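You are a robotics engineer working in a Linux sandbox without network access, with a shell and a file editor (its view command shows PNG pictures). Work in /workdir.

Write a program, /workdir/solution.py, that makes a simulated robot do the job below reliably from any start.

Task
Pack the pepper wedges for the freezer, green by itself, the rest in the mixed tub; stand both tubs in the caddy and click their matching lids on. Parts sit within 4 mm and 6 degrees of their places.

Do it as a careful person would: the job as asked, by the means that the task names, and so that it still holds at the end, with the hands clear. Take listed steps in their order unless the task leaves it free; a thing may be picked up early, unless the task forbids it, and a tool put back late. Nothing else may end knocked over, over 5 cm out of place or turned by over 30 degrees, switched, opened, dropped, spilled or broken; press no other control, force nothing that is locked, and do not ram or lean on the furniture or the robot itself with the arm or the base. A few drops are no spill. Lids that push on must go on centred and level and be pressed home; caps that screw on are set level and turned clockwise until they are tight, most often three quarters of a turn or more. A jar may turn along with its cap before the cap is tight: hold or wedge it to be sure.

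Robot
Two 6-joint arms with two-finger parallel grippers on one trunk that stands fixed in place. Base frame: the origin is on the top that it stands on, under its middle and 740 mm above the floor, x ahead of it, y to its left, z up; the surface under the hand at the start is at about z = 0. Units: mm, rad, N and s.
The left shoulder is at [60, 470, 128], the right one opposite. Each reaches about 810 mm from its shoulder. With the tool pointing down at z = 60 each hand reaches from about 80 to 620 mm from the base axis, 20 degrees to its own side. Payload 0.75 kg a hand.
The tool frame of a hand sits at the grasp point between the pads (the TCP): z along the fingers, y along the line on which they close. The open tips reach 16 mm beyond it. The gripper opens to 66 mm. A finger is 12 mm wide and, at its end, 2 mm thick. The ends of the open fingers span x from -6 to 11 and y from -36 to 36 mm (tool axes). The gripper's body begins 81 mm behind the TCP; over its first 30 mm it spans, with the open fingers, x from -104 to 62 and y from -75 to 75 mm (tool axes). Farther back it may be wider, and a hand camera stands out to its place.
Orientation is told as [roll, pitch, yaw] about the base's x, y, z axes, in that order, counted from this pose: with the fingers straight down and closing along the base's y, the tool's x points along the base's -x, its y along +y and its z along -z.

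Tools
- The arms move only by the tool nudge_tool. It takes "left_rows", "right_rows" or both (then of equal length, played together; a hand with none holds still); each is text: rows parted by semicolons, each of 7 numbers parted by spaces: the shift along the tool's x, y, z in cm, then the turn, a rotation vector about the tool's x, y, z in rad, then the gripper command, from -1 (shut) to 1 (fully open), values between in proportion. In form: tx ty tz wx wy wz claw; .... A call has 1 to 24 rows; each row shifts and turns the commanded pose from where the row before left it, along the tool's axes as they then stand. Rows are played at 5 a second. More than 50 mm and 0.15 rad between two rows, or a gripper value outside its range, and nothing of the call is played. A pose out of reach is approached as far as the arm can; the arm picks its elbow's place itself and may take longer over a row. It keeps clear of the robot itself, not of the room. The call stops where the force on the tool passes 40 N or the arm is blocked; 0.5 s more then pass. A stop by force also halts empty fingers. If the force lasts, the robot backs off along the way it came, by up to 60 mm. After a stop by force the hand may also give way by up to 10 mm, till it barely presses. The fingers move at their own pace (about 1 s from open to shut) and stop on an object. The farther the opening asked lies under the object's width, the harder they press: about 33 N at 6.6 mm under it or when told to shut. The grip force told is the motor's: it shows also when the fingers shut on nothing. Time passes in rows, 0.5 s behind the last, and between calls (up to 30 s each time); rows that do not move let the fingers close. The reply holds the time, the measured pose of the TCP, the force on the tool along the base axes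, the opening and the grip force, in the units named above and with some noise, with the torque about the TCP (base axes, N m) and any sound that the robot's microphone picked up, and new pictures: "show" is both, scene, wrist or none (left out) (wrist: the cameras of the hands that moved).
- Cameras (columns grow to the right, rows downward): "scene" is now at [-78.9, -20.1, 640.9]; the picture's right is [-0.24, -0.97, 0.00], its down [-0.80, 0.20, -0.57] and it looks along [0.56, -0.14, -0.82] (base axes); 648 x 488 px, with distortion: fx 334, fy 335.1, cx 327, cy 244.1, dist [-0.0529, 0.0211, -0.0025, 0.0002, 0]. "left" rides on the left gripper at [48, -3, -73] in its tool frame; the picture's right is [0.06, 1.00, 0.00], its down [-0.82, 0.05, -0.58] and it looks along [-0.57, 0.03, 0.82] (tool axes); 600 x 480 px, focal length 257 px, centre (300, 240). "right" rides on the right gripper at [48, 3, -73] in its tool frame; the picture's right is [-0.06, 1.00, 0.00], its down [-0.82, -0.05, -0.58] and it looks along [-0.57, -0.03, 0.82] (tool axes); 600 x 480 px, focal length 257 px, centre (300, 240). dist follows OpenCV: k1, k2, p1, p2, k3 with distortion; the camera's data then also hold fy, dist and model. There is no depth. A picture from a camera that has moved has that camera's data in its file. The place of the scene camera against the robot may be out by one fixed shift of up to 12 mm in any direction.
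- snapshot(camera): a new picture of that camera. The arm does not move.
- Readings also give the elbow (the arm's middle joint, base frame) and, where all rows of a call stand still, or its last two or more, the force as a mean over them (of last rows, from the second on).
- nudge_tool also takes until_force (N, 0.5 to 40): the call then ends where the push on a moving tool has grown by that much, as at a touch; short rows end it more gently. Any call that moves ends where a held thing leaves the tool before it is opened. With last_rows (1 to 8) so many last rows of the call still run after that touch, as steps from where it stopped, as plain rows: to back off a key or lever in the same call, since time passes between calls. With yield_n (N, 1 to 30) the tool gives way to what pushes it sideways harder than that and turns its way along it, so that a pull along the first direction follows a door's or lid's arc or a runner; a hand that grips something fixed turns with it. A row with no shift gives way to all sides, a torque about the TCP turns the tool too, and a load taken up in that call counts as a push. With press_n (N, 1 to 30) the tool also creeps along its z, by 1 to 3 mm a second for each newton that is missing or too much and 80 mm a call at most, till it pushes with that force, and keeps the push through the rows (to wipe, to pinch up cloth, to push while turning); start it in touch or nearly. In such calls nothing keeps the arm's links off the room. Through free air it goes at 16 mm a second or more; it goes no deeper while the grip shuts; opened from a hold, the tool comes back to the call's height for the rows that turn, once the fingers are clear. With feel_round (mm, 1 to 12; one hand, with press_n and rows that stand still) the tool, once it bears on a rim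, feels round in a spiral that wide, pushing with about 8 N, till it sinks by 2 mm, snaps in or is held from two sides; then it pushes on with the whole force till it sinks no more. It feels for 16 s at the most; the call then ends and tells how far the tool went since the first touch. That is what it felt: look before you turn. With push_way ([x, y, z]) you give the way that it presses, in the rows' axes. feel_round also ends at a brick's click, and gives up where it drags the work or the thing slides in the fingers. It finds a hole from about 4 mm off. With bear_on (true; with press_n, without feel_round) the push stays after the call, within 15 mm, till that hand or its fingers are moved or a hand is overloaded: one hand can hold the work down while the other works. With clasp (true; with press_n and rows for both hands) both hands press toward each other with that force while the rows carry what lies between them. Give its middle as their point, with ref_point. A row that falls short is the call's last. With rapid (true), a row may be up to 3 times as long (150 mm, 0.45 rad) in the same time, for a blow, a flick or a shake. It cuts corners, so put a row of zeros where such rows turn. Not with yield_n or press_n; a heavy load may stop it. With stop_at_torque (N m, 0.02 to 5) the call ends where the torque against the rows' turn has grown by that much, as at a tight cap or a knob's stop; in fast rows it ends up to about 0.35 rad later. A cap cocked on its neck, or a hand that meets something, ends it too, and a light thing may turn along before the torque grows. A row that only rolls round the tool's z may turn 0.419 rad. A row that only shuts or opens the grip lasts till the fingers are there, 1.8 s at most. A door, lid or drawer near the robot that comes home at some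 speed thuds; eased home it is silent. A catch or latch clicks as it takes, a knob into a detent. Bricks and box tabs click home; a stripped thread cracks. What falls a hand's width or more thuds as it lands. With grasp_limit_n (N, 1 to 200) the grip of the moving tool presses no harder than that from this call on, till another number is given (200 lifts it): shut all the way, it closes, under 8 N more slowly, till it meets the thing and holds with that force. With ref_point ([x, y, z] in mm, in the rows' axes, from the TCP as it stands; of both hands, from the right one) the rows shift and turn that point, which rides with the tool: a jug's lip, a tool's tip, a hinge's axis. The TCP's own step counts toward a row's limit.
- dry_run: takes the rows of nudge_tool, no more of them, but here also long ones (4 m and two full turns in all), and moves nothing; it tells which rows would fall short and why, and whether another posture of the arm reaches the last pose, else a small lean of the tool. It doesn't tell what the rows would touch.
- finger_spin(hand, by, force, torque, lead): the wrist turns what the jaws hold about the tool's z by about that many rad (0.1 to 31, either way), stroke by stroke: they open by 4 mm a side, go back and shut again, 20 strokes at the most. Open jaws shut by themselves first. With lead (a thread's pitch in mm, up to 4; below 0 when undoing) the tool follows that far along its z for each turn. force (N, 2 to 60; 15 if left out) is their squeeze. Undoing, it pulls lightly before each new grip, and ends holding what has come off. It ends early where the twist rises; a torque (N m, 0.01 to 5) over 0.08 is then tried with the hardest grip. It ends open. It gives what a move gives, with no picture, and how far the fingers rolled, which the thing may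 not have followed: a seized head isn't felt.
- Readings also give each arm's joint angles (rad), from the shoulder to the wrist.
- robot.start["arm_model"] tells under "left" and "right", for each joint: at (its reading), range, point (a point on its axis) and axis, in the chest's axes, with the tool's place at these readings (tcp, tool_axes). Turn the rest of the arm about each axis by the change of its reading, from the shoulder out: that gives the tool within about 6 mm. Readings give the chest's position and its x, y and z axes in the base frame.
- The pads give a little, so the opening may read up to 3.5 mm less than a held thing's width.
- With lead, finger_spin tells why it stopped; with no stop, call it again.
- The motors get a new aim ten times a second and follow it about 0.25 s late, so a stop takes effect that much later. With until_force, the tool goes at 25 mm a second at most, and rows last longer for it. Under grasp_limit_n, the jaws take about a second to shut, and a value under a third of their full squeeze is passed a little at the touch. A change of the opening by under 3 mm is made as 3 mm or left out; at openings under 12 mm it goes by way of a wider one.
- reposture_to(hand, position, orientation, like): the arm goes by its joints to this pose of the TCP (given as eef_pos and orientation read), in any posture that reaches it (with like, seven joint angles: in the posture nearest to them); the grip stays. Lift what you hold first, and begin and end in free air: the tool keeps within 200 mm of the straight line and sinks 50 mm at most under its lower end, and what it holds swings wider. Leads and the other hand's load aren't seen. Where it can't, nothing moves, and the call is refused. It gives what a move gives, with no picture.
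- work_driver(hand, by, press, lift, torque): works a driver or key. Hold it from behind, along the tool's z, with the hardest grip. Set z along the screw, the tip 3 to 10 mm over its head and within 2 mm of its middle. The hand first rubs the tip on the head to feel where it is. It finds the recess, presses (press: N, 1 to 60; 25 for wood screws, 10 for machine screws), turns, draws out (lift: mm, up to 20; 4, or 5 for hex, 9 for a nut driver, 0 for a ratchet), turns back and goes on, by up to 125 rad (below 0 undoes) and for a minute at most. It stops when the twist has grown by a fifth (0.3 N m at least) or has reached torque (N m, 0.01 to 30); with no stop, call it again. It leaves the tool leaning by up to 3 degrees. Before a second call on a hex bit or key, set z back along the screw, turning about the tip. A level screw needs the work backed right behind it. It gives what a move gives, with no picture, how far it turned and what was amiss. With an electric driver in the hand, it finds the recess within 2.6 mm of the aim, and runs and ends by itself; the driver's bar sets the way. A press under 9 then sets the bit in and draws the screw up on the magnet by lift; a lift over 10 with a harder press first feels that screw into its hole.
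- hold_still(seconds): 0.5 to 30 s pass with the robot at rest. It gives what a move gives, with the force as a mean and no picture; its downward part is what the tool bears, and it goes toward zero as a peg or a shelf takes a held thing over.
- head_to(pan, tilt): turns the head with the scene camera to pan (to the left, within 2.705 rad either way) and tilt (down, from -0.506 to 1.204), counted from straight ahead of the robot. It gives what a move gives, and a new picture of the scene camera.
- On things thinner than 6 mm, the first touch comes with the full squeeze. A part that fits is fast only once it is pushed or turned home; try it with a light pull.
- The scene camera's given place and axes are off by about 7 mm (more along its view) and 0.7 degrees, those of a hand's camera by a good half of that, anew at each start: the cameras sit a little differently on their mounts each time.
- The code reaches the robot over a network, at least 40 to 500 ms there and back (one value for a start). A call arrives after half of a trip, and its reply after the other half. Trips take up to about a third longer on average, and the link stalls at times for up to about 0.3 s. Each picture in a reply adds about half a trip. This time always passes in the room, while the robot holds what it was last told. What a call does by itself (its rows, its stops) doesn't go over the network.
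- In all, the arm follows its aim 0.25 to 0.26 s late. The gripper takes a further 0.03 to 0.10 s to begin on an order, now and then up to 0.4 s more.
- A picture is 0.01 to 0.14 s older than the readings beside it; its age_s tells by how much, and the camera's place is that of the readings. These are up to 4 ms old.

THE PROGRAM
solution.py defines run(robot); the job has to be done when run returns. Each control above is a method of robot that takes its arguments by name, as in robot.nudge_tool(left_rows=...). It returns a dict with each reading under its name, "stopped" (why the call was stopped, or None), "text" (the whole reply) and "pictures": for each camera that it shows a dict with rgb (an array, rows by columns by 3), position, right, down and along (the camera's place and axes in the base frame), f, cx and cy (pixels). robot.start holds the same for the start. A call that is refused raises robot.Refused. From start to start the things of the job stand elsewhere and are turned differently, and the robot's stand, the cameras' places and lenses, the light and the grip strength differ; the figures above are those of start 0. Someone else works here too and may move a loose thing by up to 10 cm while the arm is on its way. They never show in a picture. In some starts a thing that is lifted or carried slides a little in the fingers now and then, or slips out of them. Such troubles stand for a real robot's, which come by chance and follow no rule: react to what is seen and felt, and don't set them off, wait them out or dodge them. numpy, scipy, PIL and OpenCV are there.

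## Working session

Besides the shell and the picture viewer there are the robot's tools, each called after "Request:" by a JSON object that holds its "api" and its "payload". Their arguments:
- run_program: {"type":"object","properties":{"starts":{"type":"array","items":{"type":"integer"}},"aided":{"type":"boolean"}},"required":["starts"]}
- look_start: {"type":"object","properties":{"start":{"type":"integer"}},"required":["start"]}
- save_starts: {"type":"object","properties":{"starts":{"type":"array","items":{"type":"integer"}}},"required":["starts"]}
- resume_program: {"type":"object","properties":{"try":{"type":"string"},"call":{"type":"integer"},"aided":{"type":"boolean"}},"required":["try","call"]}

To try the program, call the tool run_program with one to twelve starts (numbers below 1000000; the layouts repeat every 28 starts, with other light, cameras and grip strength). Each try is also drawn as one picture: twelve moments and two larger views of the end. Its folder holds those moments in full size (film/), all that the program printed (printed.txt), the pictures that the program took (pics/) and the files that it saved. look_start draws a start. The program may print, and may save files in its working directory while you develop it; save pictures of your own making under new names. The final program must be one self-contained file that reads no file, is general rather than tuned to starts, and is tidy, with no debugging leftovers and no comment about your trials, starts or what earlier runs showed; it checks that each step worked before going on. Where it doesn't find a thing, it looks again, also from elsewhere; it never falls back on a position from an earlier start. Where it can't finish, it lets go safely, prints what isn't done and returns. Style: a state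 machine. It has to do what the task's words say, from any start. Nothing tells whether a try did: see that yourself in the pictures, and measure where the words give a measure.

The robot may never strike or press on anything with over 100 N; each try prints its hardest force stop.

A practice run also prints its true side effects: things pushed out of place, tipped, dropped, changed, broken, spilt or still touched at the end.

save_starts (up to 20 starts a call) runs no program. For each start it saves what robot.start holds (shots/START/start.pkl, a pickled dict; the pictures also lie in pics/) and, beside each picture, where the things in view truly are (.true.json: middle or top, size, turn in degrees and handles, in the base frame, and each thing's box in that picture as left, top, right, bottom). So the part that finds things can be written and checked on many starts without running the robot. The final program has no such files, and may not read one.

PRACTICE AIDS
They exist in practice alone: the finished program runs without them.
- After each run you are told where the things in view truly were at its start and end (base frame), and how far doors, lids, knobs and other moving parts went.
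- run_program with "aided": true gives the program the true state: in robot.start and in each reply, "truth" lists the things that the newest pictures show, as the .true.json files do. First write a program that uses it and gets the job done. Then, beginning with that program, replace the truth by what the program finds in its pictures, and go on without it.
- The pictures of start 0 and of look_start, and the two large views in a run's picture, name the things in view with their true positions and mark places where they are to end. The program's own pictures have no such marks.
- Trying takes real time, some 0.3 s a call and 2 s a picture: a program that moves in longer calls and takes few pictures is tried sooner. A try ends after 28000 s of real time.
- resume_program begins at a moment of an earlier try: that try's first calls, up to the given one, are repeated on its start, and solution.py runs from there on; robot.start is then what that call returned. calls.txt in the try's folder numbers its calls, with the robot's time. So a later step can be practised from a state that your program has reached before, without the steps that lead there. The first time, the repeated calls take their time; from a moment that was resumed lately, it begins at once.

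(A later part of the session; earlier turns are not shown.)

View /workdir/tmp/a.png

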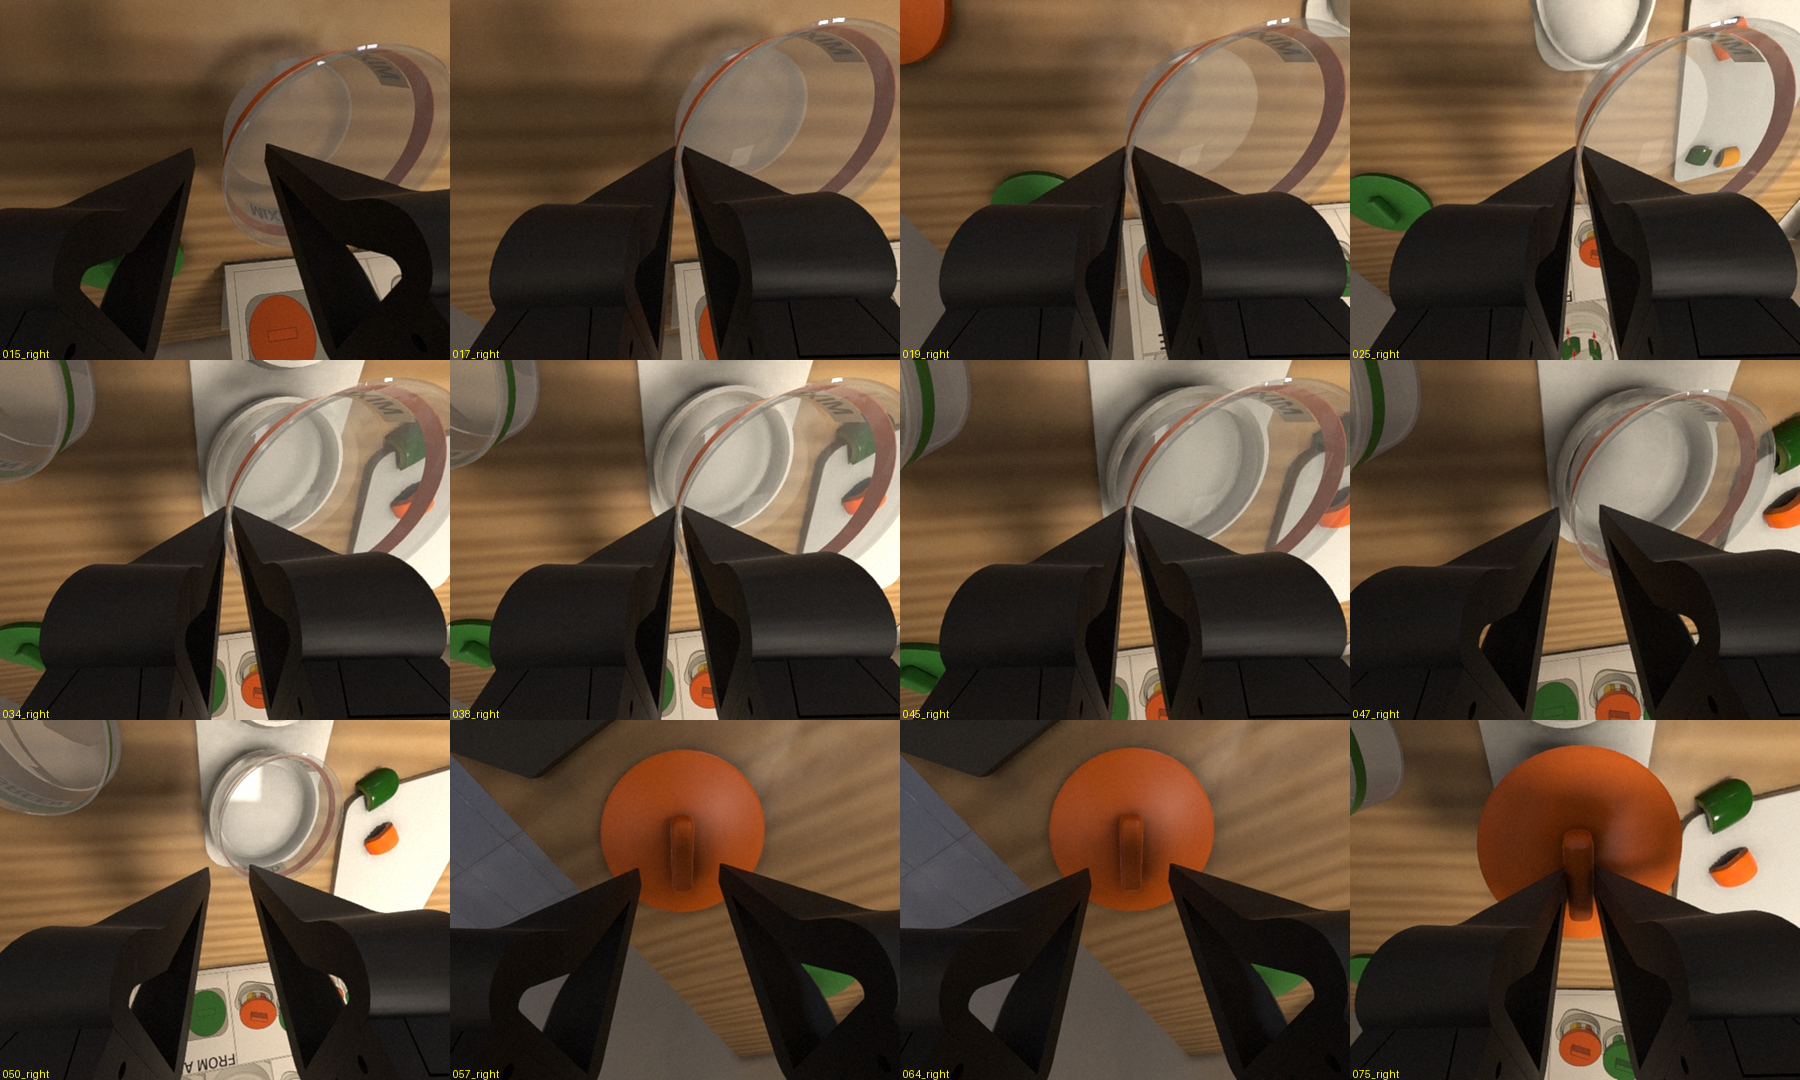

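```bash
cd /workdir && cat build.sh && ls src dev runs && cat src/00_head.py src/10_view.py
```

```text
#!/bin/bash
# build.sh [extra files]: solution.py = src parts (+ extras)
cd /workdir; cat src/[0-9]*.py "$@" > solution.py; python3 -m py_compile solution.py
dev:
an1.py
base.py
base2.py
collect.py
feat.py
geo_caddy.py
geo_fing.py
geo_lid.py
geo_tub.py
geo_wedge.py
kin.py
lib.py
plot.py
prof.py
sheet.py
t.py
t2.py
t_scene.py
x1.py

runs:
003_start3
004_start0
005_start0
006_start0
007_start0
008_start0
009_start19
010_start19
010_start26
011_start26
012_start26

src:
00_head.py
10_view.py
20_arm.py
30_things.py
40_wedges.py
"""Packs pepper wedges into two tubs by colour, stands the tubs in their caddy and clicks the lids on."""
import cv2
import numpy as np
from numpy.linalg import norm
from scipy.spatial.transform import Rotation

# ----------------------------------------------------------------------------- geometry

UP = np.array([0.0, 0.0, 1.0])


def vec(*parts):
    return np.hstack(parts).astype(float)


def unit(v):
    return v / np.maximum(norm(v, axis=-1, keepdims=True), 1e-9)


def turn(rotvec):
    return cv2.Rodrigues(np.asarray(rotvec, float))[0]


def turn_of(matrix):
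    return Rotation.from_matrix(matrix).as_rotvec()


def about_z(angle):
    return turn([0, 0, angle])


def heading(angle):
    return np.array([np.cos(angle), np.sin(angle), 0.0])


def bearing(v):
    return np.arctan2(v[1], v[0])


def wrap(angle, period=2 * np.pi):
    return (angle + period / 2) % period - period / 2


def apart(a, b):
    """Level distance between places."""
    return norm(np.asarray(a)[..., :2] - np.asarray(b)[..., :2], axis=-1)


def swing(a, b):
    """The shortest rotation that takes direction a to direction b."""
    axis = np.cross(unit(a), unit(b))
    return turn(unit(axis) * np.arctan2(norm(axis), unit(a) @ unit(b)))


class Pose:
    """A place p and axes R (as columns)."""

    def __init__(self, p, R=None):
        self.p = np.array(p, float)
        self.R = np.eye(3) if R is None else np.array(R, float)

    def __mul__(self, other):
        return Pose(self.p + self.R @ other.p, self.R @ other.R)

    def inv(self):
        return Pose(-self.R.T @ self.p, self.R.T)

    def of(self, points):
        return np.asarray(points, float) @ self.R.T + self.p

    def shifted(self, by):
        return Pose(self.p + by, self.R)

    @property
    def yaw(self):
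        return bearing(self.R[:, 0])

    @property
    def lean(self):
        return np.arccos(np.clip(abs(self.R[2, 2]), 0, 1))


def standing(xy, z=0.0, yaw=0.0):
    return Pose([xy[0], xy[1], z], about_z(yaw))


# ----------------------------------------------------------------------------- pictures

LIGHT, WARM, TINT = 0, 1, 2


class View:
    """A picture with its camera. Its channels are the logarithms of brightness, of warmth (wood
    against white things) and of tint (red against green), so that shadows do not change a colour."""

    def __init__(self, picture, camera=None):
        axes = np.array([picture["right"], picture["down"], picture["along"]], float).T
        self.camera = camera or Pose(picture["position"], turn(turn_of(axes)))
        self.focal = vec(picture["f"], picture.get("fy", picture["f"]))
        self.centre = vec(picture["cx"], picture["cy"]) - 0.5
        self.dist = np.array(picture.get("dist", np.zeros(5)), float)
        self.rgb = cv2.GaussianBlur(np.asarray(picture["rgb"], np.float32), (0, 0), 0.7)
        r, g, b = np.moveaxis(np.log(self.rgb + 6), -1, 0)
        self.channels = np.dstack([(r + g + b) / 3, r - b, r - 1.7 * g + 0.7 * b])
        self.clear = np.ones(self.rgb.shape[:2], np.float32)
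        self.read = self.tool = None    # of a hand's camera: the hand's pose as read, and corrected

    def project(self, points):
        c = (np.asarray(points, float) - self.camera.p) @ self.camera.R
        x, y = np.moveaxis(np.clip(c[..., :2] / np.maximum(c[..., 2:], 1.0), -2.2, 2.2), -1, 0)
        k1, k2, p1, p2, k3 = self.dist
        r2 = np.minimum(x * x + y * y, 2.5)
        gain = 1 + r2 * (k1 + r2 * (k2 + r2 * k3))
        u = x * gain + 2 * p1 * x * y + p2 * (r2 + 2 * x * x)
        v = y * gain + 2 * p2 * x * y + p1 * (r2 + 2 * y * y)
        return np.stack([u, v], -1) * self.focal + self.centre

    def rays(self, pixels):
        flat = (np.asarray(pixels, float).reshape(-1, 1, 2) - self.centre) / self.focal
        xy = cv2.undistortPoints(flat, np.eye(3), self.dist)[:, 0]
        return (np.c_[xy, np.ones(len(xy))] @ self.camera.R.T).reshape(np.shape(pixels)[:-1] + (3,))

    def onto(self, pixels, z):
        """Where the pixels' rays meet the level plane at height z."""
        rays = self.rays(pixels)
        return self.camera.p + rays * (z - self.camera.p[2]) / np.minimum(rays[..., 2:], -1e-3)

    @staticmethod
    def sample(image, pixels):
        grid = np.asarray(pixels, np.float32).reshape(-1, np.shape(pixels)[-2], 2)
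        got = cv2.remap(image, grid, None, cv2.INTER_LINEAR, borderMode=cv2.BORDER_REPLICATE)
        return got.reshape(np.shape(pixels)[:-1] + image.shape[2:])

    def cover(self, points, margin=0):
        """A mask of the pixels within the outline of the points."""
        mask = np.zeros(self.clear.shape, np.uint8)
        hull = cv2.convexHull(np.round(self.project(points) * 4).astype(np.int32))
        cv2.fillConvexPoly(mask, hull, 1, shift=2)
        return cv2.dilate(mask, np.ones((2 * margin + 1,) * 2, np.uint8)) > 0

    def hide(self, points, margin=0):
        self.clear[self.cover(points, margin)] = 0

    def shows(self, pixels):
        """Which pixels lie in the picture and are not hidden."""
        size = np.array(self.clear.shape[::-1])
        inside = ((pixels > 1) & (pixels < size - 2)).all(-1)
        return inside & (self.sample(self.clear, pixels) > 0.99)


# ----------------------------------------------------------------------------- fitting outlines

def marks(at, along, out, channel, contrast, stripe=False):
    """Rows that tell where a thing shows an edge: its point, direction and outward side, and by
    about how much a channel rises outward. A stripe stands out from at - out to at + out."""
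    rows = np.zeros((len(at), 12))
    rows[:, :3], rows[:, 3:6], rows[:, 6:9] = at, along, out
    rows[:, 9:] = channel, contrast, stripe
    return rows


def circle(count):
    angle = (np.arange(count) + 0.5) * 2 * np.pi / count
    radial = np.c_[np.cos(angle), np.sin(angle), np.zeros(count)]
    return radial, np.cross(UP, radial)


def responses(view, pose, rows, reach):
    """How well each mark matches the picture at each half-pixel shift across it."""
    at, out = pose.of(rows[:, :3]), rows[:, 6:9] @ pose.R.T
    pixels = view.project(at)
    along = unit(view.project(at + 0.5 * rows[:, 3:6] @ pose.R.T) - pixels)
    across = np.c_[along[:, 1], -along[:, 0]]
    width = ((view.project(at + out) - pixels) * across).sum(1)
    across *= np.where(width < 0, -1, 1)[:, None]
    shifts = np.arange(-reach, reach + 0.01, 0.5)
    index = np.arange(len(rows)), slice(None), rows[:, 9].astype(int)

    def level(offset):
        line = pixels[:, None] + (shifts + offset[:, None])[..., None] * across[:, None]
        return sum(view.sample(view.channels, line + k * along[:, None])[index] for k in (-1.5, 0, 1.5)) / 3

    stripe = rows[:, 11] > 0
    edge = np.where(stripe, np.maximum(np.abs(width), 1.0), 0)
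    rise = level(edge + 1.1) - level(edge - 1.1)
    if stripe.any():
        fall = level(-edge - 1.1) - level(-edge + 1.1)
        both = -(rise + fall) / 2 / rows[:, 10:11]
        weaker = np.minimum(-rise / rows[:, 10:11], -fall / rows[:, 10:11])
        match = np.where(stripe[:, None], (both + weaker) / 2, rise / rows[:, 10:11])
    else:
        match = rise / rows[:, 10:11]
    room = (edge + 3)[:, None] * across
    shown = view.shows(pixels - room) & view.shows(pixels + room)
    return pixels, across, shifts, match, shown


def find_edges(view, pose, rows, reach):
    """The picture's nearest good edge for each mark: its pixel, its normal and a weight."""
    pixels, across, shifts, match, shown = responses(view, pose, rows, reach)
    peak = np.zeros_like(match, bool)
    peak[:, 1:-1] = (match[:, 1:-1] >= match[:, :-2]) & (match[:, 1:-1] > match[:, 2:])
    merit = np.where(peak, np.tanh(0.7 * match) * (1 - 0.4 * (shifts / reach) ** 2), -1)
    best = np.clip(merit.argmax(1), 1, len(shifts) - 2)
    i = np.arange(len(rows))
    a, b, c = match[i, best - 1], match[i, best], match[i, best + 1]
    shift = shifts[best] + 0.5 * np.clip((c - a) / np.maximum(4 * b - 2 * a - 2 * c, 1e-6), -0.5, 0.5)
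    weight = np.where(shown & peak[i, best] & (b > 0.3), np.minimum(b, 1), 0)
    return pixels + shift[:, None] * across, across, weight, shown


class Fit:
    """A thing's pose as found in a picture, the share of its marks in view, the share of those that
    matched, and the standard errors of its place and of its turn."""

    def __init__(self, pose, shown, matched, errors):
        self.pose, self.shown, self.matched, self.errors = pose, shown, matched, errors

    @property
    def merit(self):
        return self.matched * np.sqrt(self.shown)


def fit_outline(view, shape, guess, slack, reaches=(8, 6, 4, 3, 2, 2)):
    """Moves a shape from the guess till its marks lie on the picture's edges. slack holds how far the
    guess may be out along x, y, z (mm) and about them (rad). shape(eye) gives the marks seen from eye."""
    state, slack = np.zeros(6), np.maximum(np.array(slack, float), 1e-5)

    def posed(s):
        return Pose(guess.p + s[:3], turn(s[3:]) @ guess.R)

    steps = np.diag([0.1, 0.1, 0.1, 1e-3, 1e-3, 1e-3])
    for reach in reaches:
        rows = shape(posed(state).inv().of(view.camera.p))
        edges, across, weight, shown = find_edges(view, posed(state), rows, reach)

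        def misses(s):
            return ((view.project(posed(s).of(rows[:, :3])) - edges) * across).sum(1)

        miss = misses(state)
        slope = np.array([(misses(state + step) - miss) / step.max() for step in steps]).T
        change = np.zeros(6)
        for scale in (0.5, 0.35, 0.25, 0.25):
            trust = weight / (1 + ((miss + slope @ change) / (scale * reach)) ** 2) ** 2
            normal = slope.T @ (slope * trust[:, None]) + np.diag(slack ** -2.0)
            change = -np.linalg.solve(normal, slope.T @ (trust * miss) + state / slack ** 2)
        state = state + change
    matched = (weight * (np.abs(miss + slope @ change) < 1.0)).sum() / max(shown.sum(), 1)
    return Fit(posed(state), shown.mean(), matched, np.sqrt(np.diag(np.linalg.inv(normal))))
```

```bash
cd /workdir && cat src/20_arm.py
```

```text
# ----------------------------------------------------------------------------- arms

DOWN = np.diag([-1.0, 1.0, -1.0])
TIP = 16.0          # from the TCP to the fingertips
PAD = 3.0           # the pads' middle along the tool's x
FULL_OPENING = 66.0
WRIST = 200.0       # from the TCP back to the wrist
SPAN = 585.0        # from the shoulder to the wrist, with the elbow still a little bent
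NEAREST = 140.0     # from the base joint's axis to the wrist
INWARD_LIMIT = 1.31     # how far the base joint turns toward the trunk
DEAD_BAND = np.array([3.5, 17.0, 9.0, 3.5, 5.0, 4.5]) / 1000    # by which friction makes each joint trail


class Setback(Exception):
    """A step did not work."""


def hand_axes(yaw, lean=(0, 0, 0)):
    """Fingers down, the hand's camera looking along yaw; then leaned by a rotation vector."""
    return turn(lean) @ about_z(yaw) @ DOWN


def yaw_and_lean(axes):
    lean = swing(-UP, axes[:, 2])
    return bearing((lean.T @ axes @ DOWN)[:, 0]), turn_of(lean)


def finger_edges(opening, side):
    """A finger's two tip corners, and the ways from them along its outer and inner edge."""
    y = side * (opening / 2 + 0.2)
    return vec(8.2, y, TIP), vec(-2.1, y, TIP), vec(0.19, side * 0.47, -1), vec(-0.345, side * 0.09, -1)


def finger_marks(opening):
    rows, end, flank = [], np.linspace(0.2, 0.8, 6)[:, None], np.linspace(3, 22, 10)[:, None]
    for side in (-1, 1):
        a, b, outer, inner = finger_edges(opening, side)
        rows += [marks(a + (b - a) * end, b - a, [0, -side, 0], LIGHT, 0.6),
                 marks(a + outer * flank, outer, [1, 0, 0.5], LIGHT, 0.6),
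                 marks(b + inner * flank, inner, [0, -side, 0], LIGHT, 0.6)]
    return np.vstack(rows)


class Link:
    """The robot and its latest readings."""

    def __init__(self, robot):
        self.robot, self.now = robot, robot.start

    def call(self, name, **arguments):
        reply = getattr(self.robot, name)(**arguments)
        if "left_eef_pos" in reply:
            self.now = reply
        return reply


class Arm:
    """One arm with its gripper and camera. Its poses are corrected for the tilt and the height by
    which the readings are seen to be out, and its moves lead each joint by that joint's dead band."""

    def __init__(self, link, side):
        self.link, self.side = link, side
        start, self.used = link.now, [0, 1, 3, 4, 5, 6]
        model, chest = start["arm_model"][side], vec(start["chest position"])
        self.zero = vec(model["at"])[self.used]
        self.points = np.array(model["point"])[self.used] + chest
        self.axes = unit(np.array(model["axis"])[self.used])
        self.rest = Pose(model["tcp"] + chest, turn(turn_of(np.array(model["tool_axes"]).T)))
        self.shoulder = self.points[1]
        self.lag, self.claw, self.sightings = np.zeros(6), 1.0, []
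        self.given_mount = self.read_pose.inv() * View(start["pictures"][side]).camera
        self.mount, self.mount_merit = self.given_mount, 0.0
        self.calibrate(start["pictures"][side])

    def reading(self, name):
        return self.link.now[f"{self.side}_{name}"]

    @property
    def read_pose(self):
        return Pose(self.reading("eef_pos"), Rotation.from_euler("xyz", self.reading("orientation")).as_matrix() @ DOWN)

    @property
    def pose(self):
        return self.corrected(self.read_pose)

    @property
    def opening(self):
        return self.reading("gripper_width")

    def corrected(self, pose, way=1):
        """The true pose for one that is read; with way -1 the other way round."""
        if not self.sightings:
            return pose
        table = np.array(self.sightings)
        weights = table[:, 2] / (apart(table, pose.p) ** 2 + 80 ** 2) ** 2
        *tilt, rise = way * weights @ table[:, 3:] / weights.sum()
        return Pose(pose.p + rise * UP, turn(about_z(self.outward(pose.p)) @ tilt) @ pose.R)

    def forward(self, joints):
        """The tool's pose at these joint angles, and its Jacobian."""
        chain, axes, points = Pose([0, 0, 0]), [], []
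        for axis, point, angle in zip(self.axes, self.points, joints - self.zero):
            axes.append(chain.R @ axis)
            points.append(chain.of(point))
            spin = turn(axis * angle)
            chain = chain * Pose(point - spin @ point, spin)
        pose = chain * self.rest
        return pose, np.vstack([np.cross(axes, pose.p - np.array(points)).T, np.array(axes).T])

    def inverse(self, goal, joints):
        for _ in range(30):
            pose, jacobian = self.forward(joints)
            miss = vec(goal.p - pose.p, turn_of(goal.R @ pose.R.T))
            if np.abs(miss).max() < 1e-4:
                break
            step = np.linalg.lstsq(jacobian, miss, rcond=None)[0]
            joints = joints + step / max(1, np.abs(step).max() / 0.2)
        return joints

    def joints(self):
        return self.inverse(self.read_pose, vec(self.reading("joint angles"))[self.used])

    def outward(self, p):
        return bearing(p - self.shoulder)

    def twist(self, pose):
        """About how far the last joint is from the middle of its range."""
        return wrap(yaw_and_lean(pose.R)[0] - self.outward(pose.p - WRIST * pose.R[:, 2]))

    def excess(self, pose, margin=0.0):
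        """The level shift by which the wrist lies outside the room that it can get to, less a margin."""
        wrist = self.corrected(pose, -1).of([0, 0, -WRIST]) - self.shoulder
        inward = -np.sign(self.shoulder[1])
        fence = heading(inward * (INWARD_LIMIT + np.pi / 2))
        allowed = (wrist - max(wrist @ fence + margin / 3, 0) * fence) * [1, 1, 0]
        farthest = np.sqrt(max((SPAN - margin) ** 2 - wrist[2] ** 2, 0))
        return wrist * [1, 1, 0] - unit(allowed) * np.clip(norm(allowed), NEAREST, farthest)

    def within_reach(self, pose, margin=20.0):
        """The pose, leaned about its TCP as far as the arm needs to get there."""
        for _ in range(12):
            excess = self.excess(pose, margin)
            if norm(excess) < 0.05 or pose.lean > 0.9:
                break
            pose = Pose(pose.p, swing(pose.R[:, 2], WRIST * pose.R[:, 2] + excess) @ pose.R)
        return pose

    def between(self, begin, end, shares):
        """Poses at these shares of a straight line, the last joint keeping within its range."""
        (yaw, lean), (last_yaw, last_lean) = yaw_and_lean(begin.R), yaw_and_lean(end.R)
        untwist = self.twist(end) - self.twist(begin)
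        sweep = wrap(last_yaw - yaw - untwist) + untwist
        return [Pose(begin.p + (end.p - begin.p) * s, hand_axes(yaw + sweep * s, lean + (last_lean - lean) * s)) for s in shares]

    def line(self, begin, end, pace):
        """One pose for each row from begin to end, setting off and arriving gently."""
        angle = 2 * norm(turn_of(begin.R.T @ self.between(begin, end, [0.5])[0].R))
        count = int(np.ceil(max(norm(end.p - begin.p) / pace, angle / 0.12, 1)))
        shares = np.r_[0.3, np.arange(1, count), count - 0.3, count] / count if count > 1 else [1.0]
        return [self.within_reach(pose, -2) for pose in self.between(begin, end, shares)]

    def play(self, rows, **options):
        for first in range(0, len(rows), 24):
            text = "; ".join(" ".join(f"{v:.4f}" for v in vec(row, self.claw)) for row in rows[first:first + 24])
            reply = self.link.call("nudge_tool", **{f"{self.side}_rows": text}, **options)
            if reply["stopped"]:
                break
        return reply

    def follow(self, goals, pace=40.0, rest=0):
        """One pass along straight lines through the goals, at pace mm a row."""
        joints, lag, rows, path = self.joints(), self.lag, [], [self.pose]
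        for goal in goals:
            if goal is goals[-1] or norm(goal.p - path[-1].p) > 4:
                path += self.line(path[-1], goal, pace)
        told = self.forward(joints + lag)[0]
        for pose in path[1:]:
            ahead = self.inverse(self.corrected(pose, -1), joints)
            share = np.minimum(np.abs(ahead - joints) / 0.003, 1)
            lag = lag + share * (np.sign(ahead - joints) * DEAD_BAND - lag)
            joints, step = ahead, told.inv() * self.forward(ahead + lag)[0]
            told, spin = told * step, turn_of(step.R)
            parts = int(np.ceil(max(norm(step.p) / 49, norm(spin) / 0.148, 1e-6)))
            rows += [vec(turn(-spin * k / parts) @ step.p / 10, spin) / parts for k in range(parts)]
        reply = self.play(rows + [np.zeros(6)] * rest)
        if reply["stopped"]:
            self.lag = np.zeros(6)
            raise Setback(f"the {self.side} hand was stopped: {reply['stopped']}")
        self.lag = np.clip(joints + lag - self.joints(), -DEAD_BAND, DEAD_BAND)

    def miss(self, goal):
        """How far the tool is from a goal, a degree counting as 1.5 mm."""
        return max(norm(self.pose.p - goal.p), 86 * norm(turn_of(self.pose.R @ goal.R.T)))

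    def settle(self, goal, within, pace=40.0):
        for _ in range(4):
            if self.miss(goal) > within:
                self.follow([goal], pace)
        if self.miss(goal) > within + 8:
            raise Setback(f"the {self.side} hand does not get to its place")

    def rise(self, by, pace=20.0):
        self.follow([self.pose.shifted(by * UP)], pace)

    def grip(self, opening, limit=None):
        self.claw = 2 * opening / FULL_OPENING - 1
        self.play([np.zeros(6)] * 2, **({"grasp_limit_n": limit} if limit else {}))
        return self.opening

    def press(self, force, seconds):
        """Creeps straight down till it pushes with this force. Tells whether something clicked."""
        reply = self.play([np.zeros(6)] * int(5 * seconds), press_n=force, push_way=[float(v) for v in -self.pose.R[2]])
        return any(word in str(reply.get("heard")) for word in ("snap", "click"))

    def calibrate(self, picture):
        """Finds from the fingers in a picture how the camera truly sits on the hand."""
        if self.mount_merit > 0.9:
            return
        view, rows = View(picture, self.given_mount), finger_marks(self.opening)
        for x, y in ((0, 0), (-5, -4), (-5, 4), (5, -4), (5, 4), (0, 7), (0, -7)):
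            fit = fit_outline(view, lambda eye: rows, Pose([x, y, 0]), [4, 4, 4, 0.005, 0.005, 0.005], (12, 8, 5, 3, 2))
            if fit.merit > max(self.mount_merit, 0.6):
                self.mount, self.mount_merit = fit.pose.inv() * self.given_mount, fit.merit

    def look(self):
        """A picture of the hand's camera with the fingers masked."""
        picture = self.link.call("snapshot", camera=self.side)["pictures"][self.side]
        if self.opening > 30:
            self.calibrate(picture)
        view = View(picture)
        view.read = view.camera * self.given_mount.inv()
        self.place(view)
        for side in (-1, 1):
            a, b, outer, inner = finger_edges(self.opening, side)
            view.hide(view.tool.of([a, b, a + 60 * outer, b + 60 * inner, b + 90 * inner, a + 60 * outer - [80, 0, 0]]), 4)
        return view

    def place(self, view):
        view.tool = self.corrected(view.read)
        view.camera = view.tool * self.mount

    def level(self, view, fit, z=0.0):
        """Learns from a thing that stands level at height z how the readings are out here.
        Corrects the view by that, and gives the thing's pose in it."""
        from_tool = view.tool.inv() * fit.pose
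        seen = view.read * from_tool
        upright = swing(seen.R[:, 2], UP)
        rise = z - (view.read.p + upright @ (seen.p - view.read.p))[2]
        trust = 1 / (fit.errors[3:5] @ fit.errors[3:5] + 0.005 ** 2)
        self.sightings.append(vec(view.read.p[:2], trust, about_z(-self.outward(view.read.p)) @ turn_of(upright), rise))
        self.place(view)
        return view.tool * from_tool
```

```bash
cd /workdir && cat src/30_things.py src/40_wedges.py
```

```text
# ----------------------------------------------------------------------------- caddy, tubs, lids, board, leaflets

GREEN, MIXED = "green", "mixed"
TINT_SIGN = {GREEN: -1, MIXED: 1}
WELL_OFFSET, WELL_FLOOR, RING_INSIDE, RING_OUTSIDE, RING_HEIGHT = 57.0, 4.0, 47.3, 50.7, 22.0
CADDY_SIZE, BOARD_SIZE, BOARD_HEIGHT = (226.0, 112.0), (240.0, 160.0), 10.0
TUB_FOOT, TUB_RIM, TUB_HEIGHT, BAND_HEIGHT = 42.5, 49.0, 54.0, 42.5
LID_RADIUS, LID_SKIRT, LID_HEIGHT, HANDLE_SIZE = 53.0, 10.0, 26.0, (44.0, 13.0)
LEAFLET_WIDTH, LEAFLET_HEIGHT, LEAFLET_SLOPE = 420.0, 265.0, 0.51
TABLE = np.array([[10.0, -660.0], [700.0, 560.0]])      # the part of the top that is searched


def tub_radius(z):
    return TUB_FOOT + (TUB_RIM - TUB_FOOT) * z / TUB_HEIGHT


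def slab_outline(size, corner):
    """Points and outward normals round a rectangle with rounded corners."""
    points, normals = [], []
    for quarter in range(4):
        a, b = np.roll(size, quarter) / 2
        along = np.linspace(corner - b, b - corner, int(b / 3))
        bends = np.array([heading(angle) for angle in (0.3, 0.8, 1.3)])
        spin = about_z(quarter * np.pi / 2).T
        points += [np.c_[np.full_like(along, a), along, 0 * along] @ spin, (vec(a - corner, b - corner, 0) + corner * bends) @ spin]
        normals += [np.tile(spin[0], (len(along), 1)), bends @ spin]
    return np.vstack(points), np.vstack(normals)


def slab_marks(eye, outline, height):
    points, normals = outline
    averted = ((eye - points) * normals).sum(1) < 0
    return marks(points + height * averted[:, None] * UP, np.cross(UP, normals), normals, WARM, 0.2)


CADDY_OUTLINE, BOARD_OUTLINE = slab_outline(CADDY_SIZE, 29), slab_outline(BOARD_SIZE, 12)


def board_shape(eye):
    return slab_marks(eye, BOARD_OUTLINE, BOARD_HEIGHT)


def caddy_shape(eye):
    radial, tangent = circle(60)
    plate = slab_marks(eye, CADDY_OUTLINE, WELL_FLOOR)
    past_rings = eye + (plate[:, :3] - eye) * (1 - RING_HEIGHT / eye[2])
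    rows = [plate[apart(np.abs(past_rings), [WELL_OFFSET, 0]) > RING_OUTSIDE + 3]]
    for side in (-1, 1):
        top = vec(side * WELL_OFFSET, 0, RING_HEIGHT)
        far = (unit(eye - top - RING_INSIDE * radial) * radial).sum(1) < -0.3
        rows += [marks(top + RING_OUTSIDE * radial, tangent, radial, LIGHT, -0.12),
                 marks(top + RING_INSIDE * radial, tangent, radial, LIGHT, 0.12),
                 marks(top + RING_INSIDE * radial + (WELL_FLOOR - RING_HEIGHT) * UP, tangent, radial, LIGHT, -0.1)[far]]
    return np.vstack(rows)


def tub_shape(colour):
    radial, tangent = circle(72)
    rise = radial * (TUB_RIM - TUB_FOOT) / TUB_HEIGHT + UP
    band = radial * tub_radius(BAND_HEIGHT) + BAND_HEIGHT * UP

    def shape(eye):
        facing = (unit(eye - band) * unit(np.cross(tangent, rise))).sum(1)
        return np.vstack([
            marks(band, tangent, 3.5 * rise, TINT, 0.08 * TINT_SIGN[colour], True)[np.abs(facing) > 0.12],
            marks(radial * TUB_RIM + TUB_HEIGHT * UP, tangent, radial, WARM, 0.06)[facing < -0.1],
            marks(radial * TUB_FOOT, tangent, radial, WARM, 0.06)[facing > 0.1],
            marks(radial * 40 + 2 * UP, tangent, radial, WARM, 0.06)[facing < -0.15]])
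    return shape


def lid_shape(colour):
    radial, tangent = circle(72)
    channel, contrast = (TINT, 0.3) if colour == GREEN else (WARM, -0.3)

    def shape(eye):
        averted = ((eye - radial * LID_RADIUS) * radial).sum(1) < 0
        return marks(radial * LID_RADIUS + LID_SKIRT * averted[:, None] * UP, tangent, radial, channel, contrast)
    return shape


LEAFLET_RISE = vec(LEAFLET_SLOPE, 0, 1)
LEAFLET_CORNERS = np.array([LEAFLET_RISE * z + [0, side * LEAFLET_WIDTH / 2, 0] for z in (0, LEAFLET_HEIGHT) for side in (-1, 1)])


def leaflet_shape(eye):
    """A leaflet's origin is the middle of its foot, and it leans back along its x."""
    across = np.linspace(-0.48, 0.48, 40)[:, None] * [0, LEAFLET_WIDTH, 0]
    rows = [marks(across, [0, 1, 0], [-1, 0, 0], WARM, 0.15),
            marks(across[::2] + LEAFLET_HEIGHT * LEAFLET_RISE, [0, 1, 0], LEAFLET_RISE, LIGHT, -0.15)]
    for side in (-1, 1):
        edge = np.linspace(100, 255, 14)[:, None] * LEAFLET_RISE + [0, side * LEAFLET_WIDTH / 2, 0]
        rows.append(marks(edge, LEAFLET_RISE, [0, side, 0], LIGHT, -0.15))
    return np.vstack(rows)


class Plan:
    """A picture laid out on a level plane, to be searched with patterns."""

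    def __init__(self, view, z, bounds=TABLE, step=3.0):
        self.view, self.step = view, step
        x, y = np.meshgrid(*[np.arange(low, high, step) for low, high in np.transpose(bounds)], indexing="ij")
        self.points = np.dstack([x, y, np.full_like(x, z)])
        pixels = view.project(self.points)
        self.channels = view.sample(view.channels, pixels)
        ahead = (self.points - view.camera.p) @ view.camera.R[:, 2] > 20
        self.known = view.shows(pixels) & ahead & (view.sample(view.rgb, pixels).max(-1) > 24)

    def best_places(self, feature, pattern, radius, yaws=(0,), count=3):
        """The poses at which a pattern, given as weights over x and y, answers most to a feature."""
        offsets = np.arange(-(radius // self.step), radius // self.step + 1) * self.step
        x, y = np.meshgrid(offsets, offsets, indexing="ij")
        feature = np.where(self.known, feature, 0).astype(np.float32)
        answers = []
        for yaw in yaws:
            weights = pattern(x * np.cos(yaw) + y * np.sin(yaw), y * np.cos(yaw) - x * np.sin(yaw)).astype(np.float32)
            answers.append(cv2.filter2D(feature, -1, weights / np.abs(weights).sum(), borderType=cv2.BORDER_CONSTANT))
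        score, which, places = np.max(answers, 0), np.argmax(answers, 0), []
        for _ in range(count):
            cell = np.unravel_index(score.argmax(), score.shape)
            if score[cell] > 0:
                places.append(standing(self.points[cell], 0, yaws[which[cell]]))
            score[apart(self.points, self.points[cell]) < 0.6 * radius] = 0
        return places

    @property
    def whiteness(self):
        warmth = self.channels[..., WARM]
        return np.where((warmth > -0.15) & (vividness(self.channels) < 0.5), np.clip((0.45 - warmth) / 0.2, -1, 1), -0.5)


def vividness(channels):
    """How far a colour is from those of wood and of white things."""
    return np.hypot(np.maximum(channels[..., WARM] - 0.85, 0), channels[..., TINT])


def greenness(channels):
    return -channels[..., TINT] - 0.7 * channels[..., WARM]


def slab_pattern(size, border=15):
    def pattern(x, y):
        out = np.maximum(np.abs(x) - size[0] / 2, np.abs(y) - size[1] / 2)
        return np.where(out < 0, np.where(out > -border, 1, 0.15), -1.0 * (out < border))
    return pattern


def best_fit(view, shape, guesses, least):
    """The best of the fits that begin at the guesses, if it is good enough. A hand's camera may be
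    tilted, so there the thing's height and tilt are free."""
    close = view.tool is not None
    slack = [20, 20, 8, 0.04, 0.04, 0.1] if close else [15, 15, 4, 0.01, 0.01, 0.1]
    reaches = (14, 10, 8, 6, 4, 3, 2, 2) if close else (5, 4, 3, 2, 2)
    fits = [fit_outline(view, shape, guess, slack, reaches) for guess in guesses]
    return max([fit for fit in fits if fit.merit > least and fit.pose.lean < 0.2], key=lambda fit: fit.merit, default=None)


def find_slab(view, shape, size, least):
    plan = Plan(view, 6, step=5)
    return best_fit(view, shape, plan.best_places(plan.whiteness, slab_pattern(size), 160, np.arange(0, np.pi, 0.1), 4), least)


def find_board(view):
    return find_slab(view, board_shape, BOARD_SIZE, 0.55)


def find_caddy(view):
    return find_slab(view, caddy_shape, CADDY_SIZE, 0.3)


def find_leaflets(view):
    def pattern(x, y):
        beside = np.abs(y) - LEAFLET_WIDTH / 2
        return np.where((x > 0) & (beside < 0), 1.0 * (x < 25), -1.0 * ((np.abs(x) < 25) & (beside < 25)))

    plan, found = Plan(view, 0, [[330, -700], [720, 900]], 5), []
    for guess in plan.best_places(plan.whiteness, pattern, 240, np.arange(-0.6, 0.61, 0.05), 5):
        fit = best_fit(view, leaflet_shape, [guess * Pose([0, y, 0]) for y in (-60, -40, -20, 0, 20, 40, 60)], 0.45)
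        if fit and all(apart(fit.pose.p, other.p) > 300 for other in found):
            found.append(fit.pose)
    return found


def find_tub(view, colour, z=0.0):
    def pattern(x, y):
        off = (np.hypot(x, y) - tub_radius(BAND_HEIGHT)) / 4
        return (1 - off ** 2) * np.exp(-off ** 2 / 2)

    plan = Plan(view, z + BAND_HEIGHT)
    plan.known &= ~cv2.dilate((vividness(plan.channels) > 0.7).astype(np.uint8), np.ones((3, 3))).astype(bool)
    tint = plan.channels[..., TINT] - np.median(plan.channels[..., TINT][plan.known])
    guesses = plan.best_places(np.clip(tint * TINT_SIGN[colour], -0.15, 0.15), pattern, 63, count=4)
    return best_fit(view, tub_shape(colour), [guess.shifted(z * UP) for guess in guesses], 0.4)


def lid_colour(channels, colour):
    green = greenness(channels) > 0.1
    return (vividness(channels) > 0.4) & (green if colour == GREEN else ~green)


def find_lid(view, colour, z=0.0):
    def pattern(x, y):
        return np.where(np.hypot(x, y) < LID_RADIUS, 1, -1.0 * (np.hypot(x, y) < LID_RADIUS + 15))

    plan = Plan(view, z + LID_SKIRT * 0.7)
    guesses = plan.best_places(lid_colour(plan.channels, colour), pattern, 70, count=2)
    return best_fit(view, lid_shape(colour), [guess.shifted(z * UP) for guess in guesses], 0.5)


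def handle_yaw(view, lid):
    """The direction of a lid's handle, from the shading along its edges."""
    along = np.linspace(-0.42, 0.42, 12)[:, None] * [HANDLE_SIZE[0], 0, 0]
    yaws, scores = np.radians(np.arange(0, 180, 3)), []
    for yaw in yaws:
        pose = Pose(lid.p, lid.R @ about_z(yaw - lid.yaw))
        near = np.sign(pose.inv().of(view.camera.p)[1])
        rows = np.vstack([marks(along + [0, side * HANDLE_SIZE[1] / 2, z], [1, 0, 0], [0, side, 0], LIGHT, 0.1)
                          for side, z in ((-1, LID_HEIGHT), (1, LID_HEIGHT), (near, LID_SKIRT))])
        match = np.tanh(responses(view, pose, rows, 3)[3] / 2).reshape(3, len(along), -1)
        scores.append(np.abs(match.mean(1)).max(1).sum())
    return yaws[np.argmax(np.convolve(np.tile(scores, 3), [1, 2, 3, 2, 1], "same")[len(yaws):-len(yaws)])]

# ----------------------------------------------------------------------------- wedges

def wedge_skin():
    """Points on a wedge's skin. Its x runs from foot to foot, its y along it, and its z to its crown."""
    arc, sections = np.linspace(-1.45, 1.45, 11), [-12.3, 0, 8, 12.3]
    return np.vstack([np.c_[np.interp(y, sections, [15.4, 16.5, 15.6, 11.6]) * np.sin(arc), np.full_like(arc, y),
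                            np.interp(y, sections, [13.0, 14.3, 14.5, 14.0]) * np.cos(arc) - 7.5]
                      for y in (-12.3, -6, 0, 4, 8, 12.3)])


def wedge_postures():
    """Ways to lie, each with a cost for how unusual it is: on its feet, on end, on its back, or leaning."""
    ways = [(0, 0, 0.0), (90, 0, 0.05), (-90, 0, 0.05), (180, 0, 0.3)]
    ways += [(tip, 0, 0.2) for tip in (-75, -60, -45, -30, -15, 15, 30, 45, 60, 75)]
    ways += [(0, roll, 0.15) for roll in (-20, -10, 10, 20)]
    ways += [(tip, roll, 0.3) for tip in (-50, -20, 20, 50) for roll in (-20, 20)]
    yaws = [about_z(yaw) for yaw in np.radians(np.arange(0, 360, 5))]
    axes = [yaw @ Rotation.from_euler("xy", [tip, roll], degrees=True).as_matrix() for tip, roll, _ in ways for yaw in yaws]
    return np.array(axes), np.repeat([cost for _, _, cost in ways], len(yaws))


WEDGE_SKIN = wedge_skin()
POSTURE_AXES, POSTURE_COSTS = wedge_postures()


class Wedge:
    """A patch of pepper in a picture: its pixels, its colour and about where it lies."""

    def __init__(self, view, pixels, z):
        self.pixels, self.p = pixels, view.onto(pixels.mean(0), z)
        channels = view.channels[pixels[:, 1], pixels[:, 0]]
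        self.colour = GREEN if np.median(greenness(channels)) > 0.1 else MIXED
        self.vividness = np.percentile(vividness(channels), 80)
        self.sight = Pose(view.camera.p, swing(UP, self.p - view.camera.p))
        self.distance = norm(self.p - view.camera.p)
        rays = view.rays(cv2.convexHull(pixels)[:, 0]) @ self.sight.R
        self.outline = (self.distance * rays[:, :2] / rays[:, 2:]).astype(np.float32)
        self.across = 2 * cv2.minEnclosingCircle(self.outline)[1]
        self.area = cv2.contourArea(self.outline)
        self.whole = view.shows(pixels[:, None] + [[-2, -2], [-2, 2], [2, -2], [2, 2]]).mean() > 0.995
        self.pose, self.misfit = None, np.inf

    def fit(self, floor):
        """Finds the pose, resting at the floor's height, whose outline is most like the patch's."""
        directions = circle(32)[0][:, :2]
        seen = (self.outline @ directions.T).max(0) + self.distance / 150 * (0.35 if self.colour == GREEN else -0.45)
        corners = WEDGE_SKIN @ POSTURE_AXES.transpose(0, 2, 1) @ self.sight.R
        drawn = ((corners[..., :2] / (1 + corners[..., 2:] / self.distance)) @ directions.T).max(1)
        shifts = (seen - drawn) @ directions / (len(directions) / 2)
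        rest = seen - drawn - shifts @ directions.T
        growth = np.clip((rest * drawn).sum(1) / (drawn * drawn).sum(1), -0.15, 0.15)
        misfit = np.sqrt(np.mean((rest - growth[:, None] * drawn) ** 2, 1))
        best = np.argmin(misfit + POSTURE_COSTS + 20 * growth ** 2)
        axes, ray = POSTURE_AXES[best], self.sight.R @ vec(shifts[best], self.distance)
        height = floor - (WEDGE_SKIN @ axes[2]).min() + 1
        self.p = self.sight.p + ray * (height - self.sight.p[2]) / ray[2]
        self.pose, self.misfit = Pose(self.p, axes), misfit[best]


def find_wedges(view, z=12.0):
    """The patches of a wedge's size and colour. Patches of several wedges that touch are split."""
    vivid = (vividness(view.channels) > 0.33 + 5 / (view.rgb.max(-1) + 1)) & (view.clear > 0)
    vivid = cv2.morphologyEx(cv2.medianBlur(vivid.astype(np.uint8), 3), cv2.MORPH_CLOSE, np.ones((3, 3)))
    _, labels, boxes, _ = cv2.connectedComponentsWithStats(vivid)
    found = []
    for label in np.flatnonzero(boxes[1:, cv2.CC_STAT_AREA] >= 12) + 1:
        pixels = np.argwhere(labels == label)[:, ::-1].astype(np.int32)
        parts = [Wedge(view, pixels, z)]
        if parts[0].across > 92:
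            continue
        if parts[0].across > 53 and parts[0].area > 700:
            hue = greenness(view.channels[pixels[:, 1], pixels[:, 0]]) > 0.1
            features = np.c_[pixels, hue * np.ptp(pixels, axis=0).max() / 2].astype(np.float32)
            groups = 2 if parts[0].area < 2000 else 3
            which = cv2.kmeans(features, groups, None, (cv2.TERM_CRITERIA_MAX_ITER, 20, 0), 3, cv2.KMEANS_PP_CENTERS)[1][:, 0]
            parts = [Wedge(view, pixels[which == k], z) for k in range(groups)]
        found += [part for part in parts if part.area > 150 and part.vividness > 0.7
                  and (TABLE[0] < part.p[:2]).all() and (part.p[:2] < TABLE[1]).all()]
    return found
```

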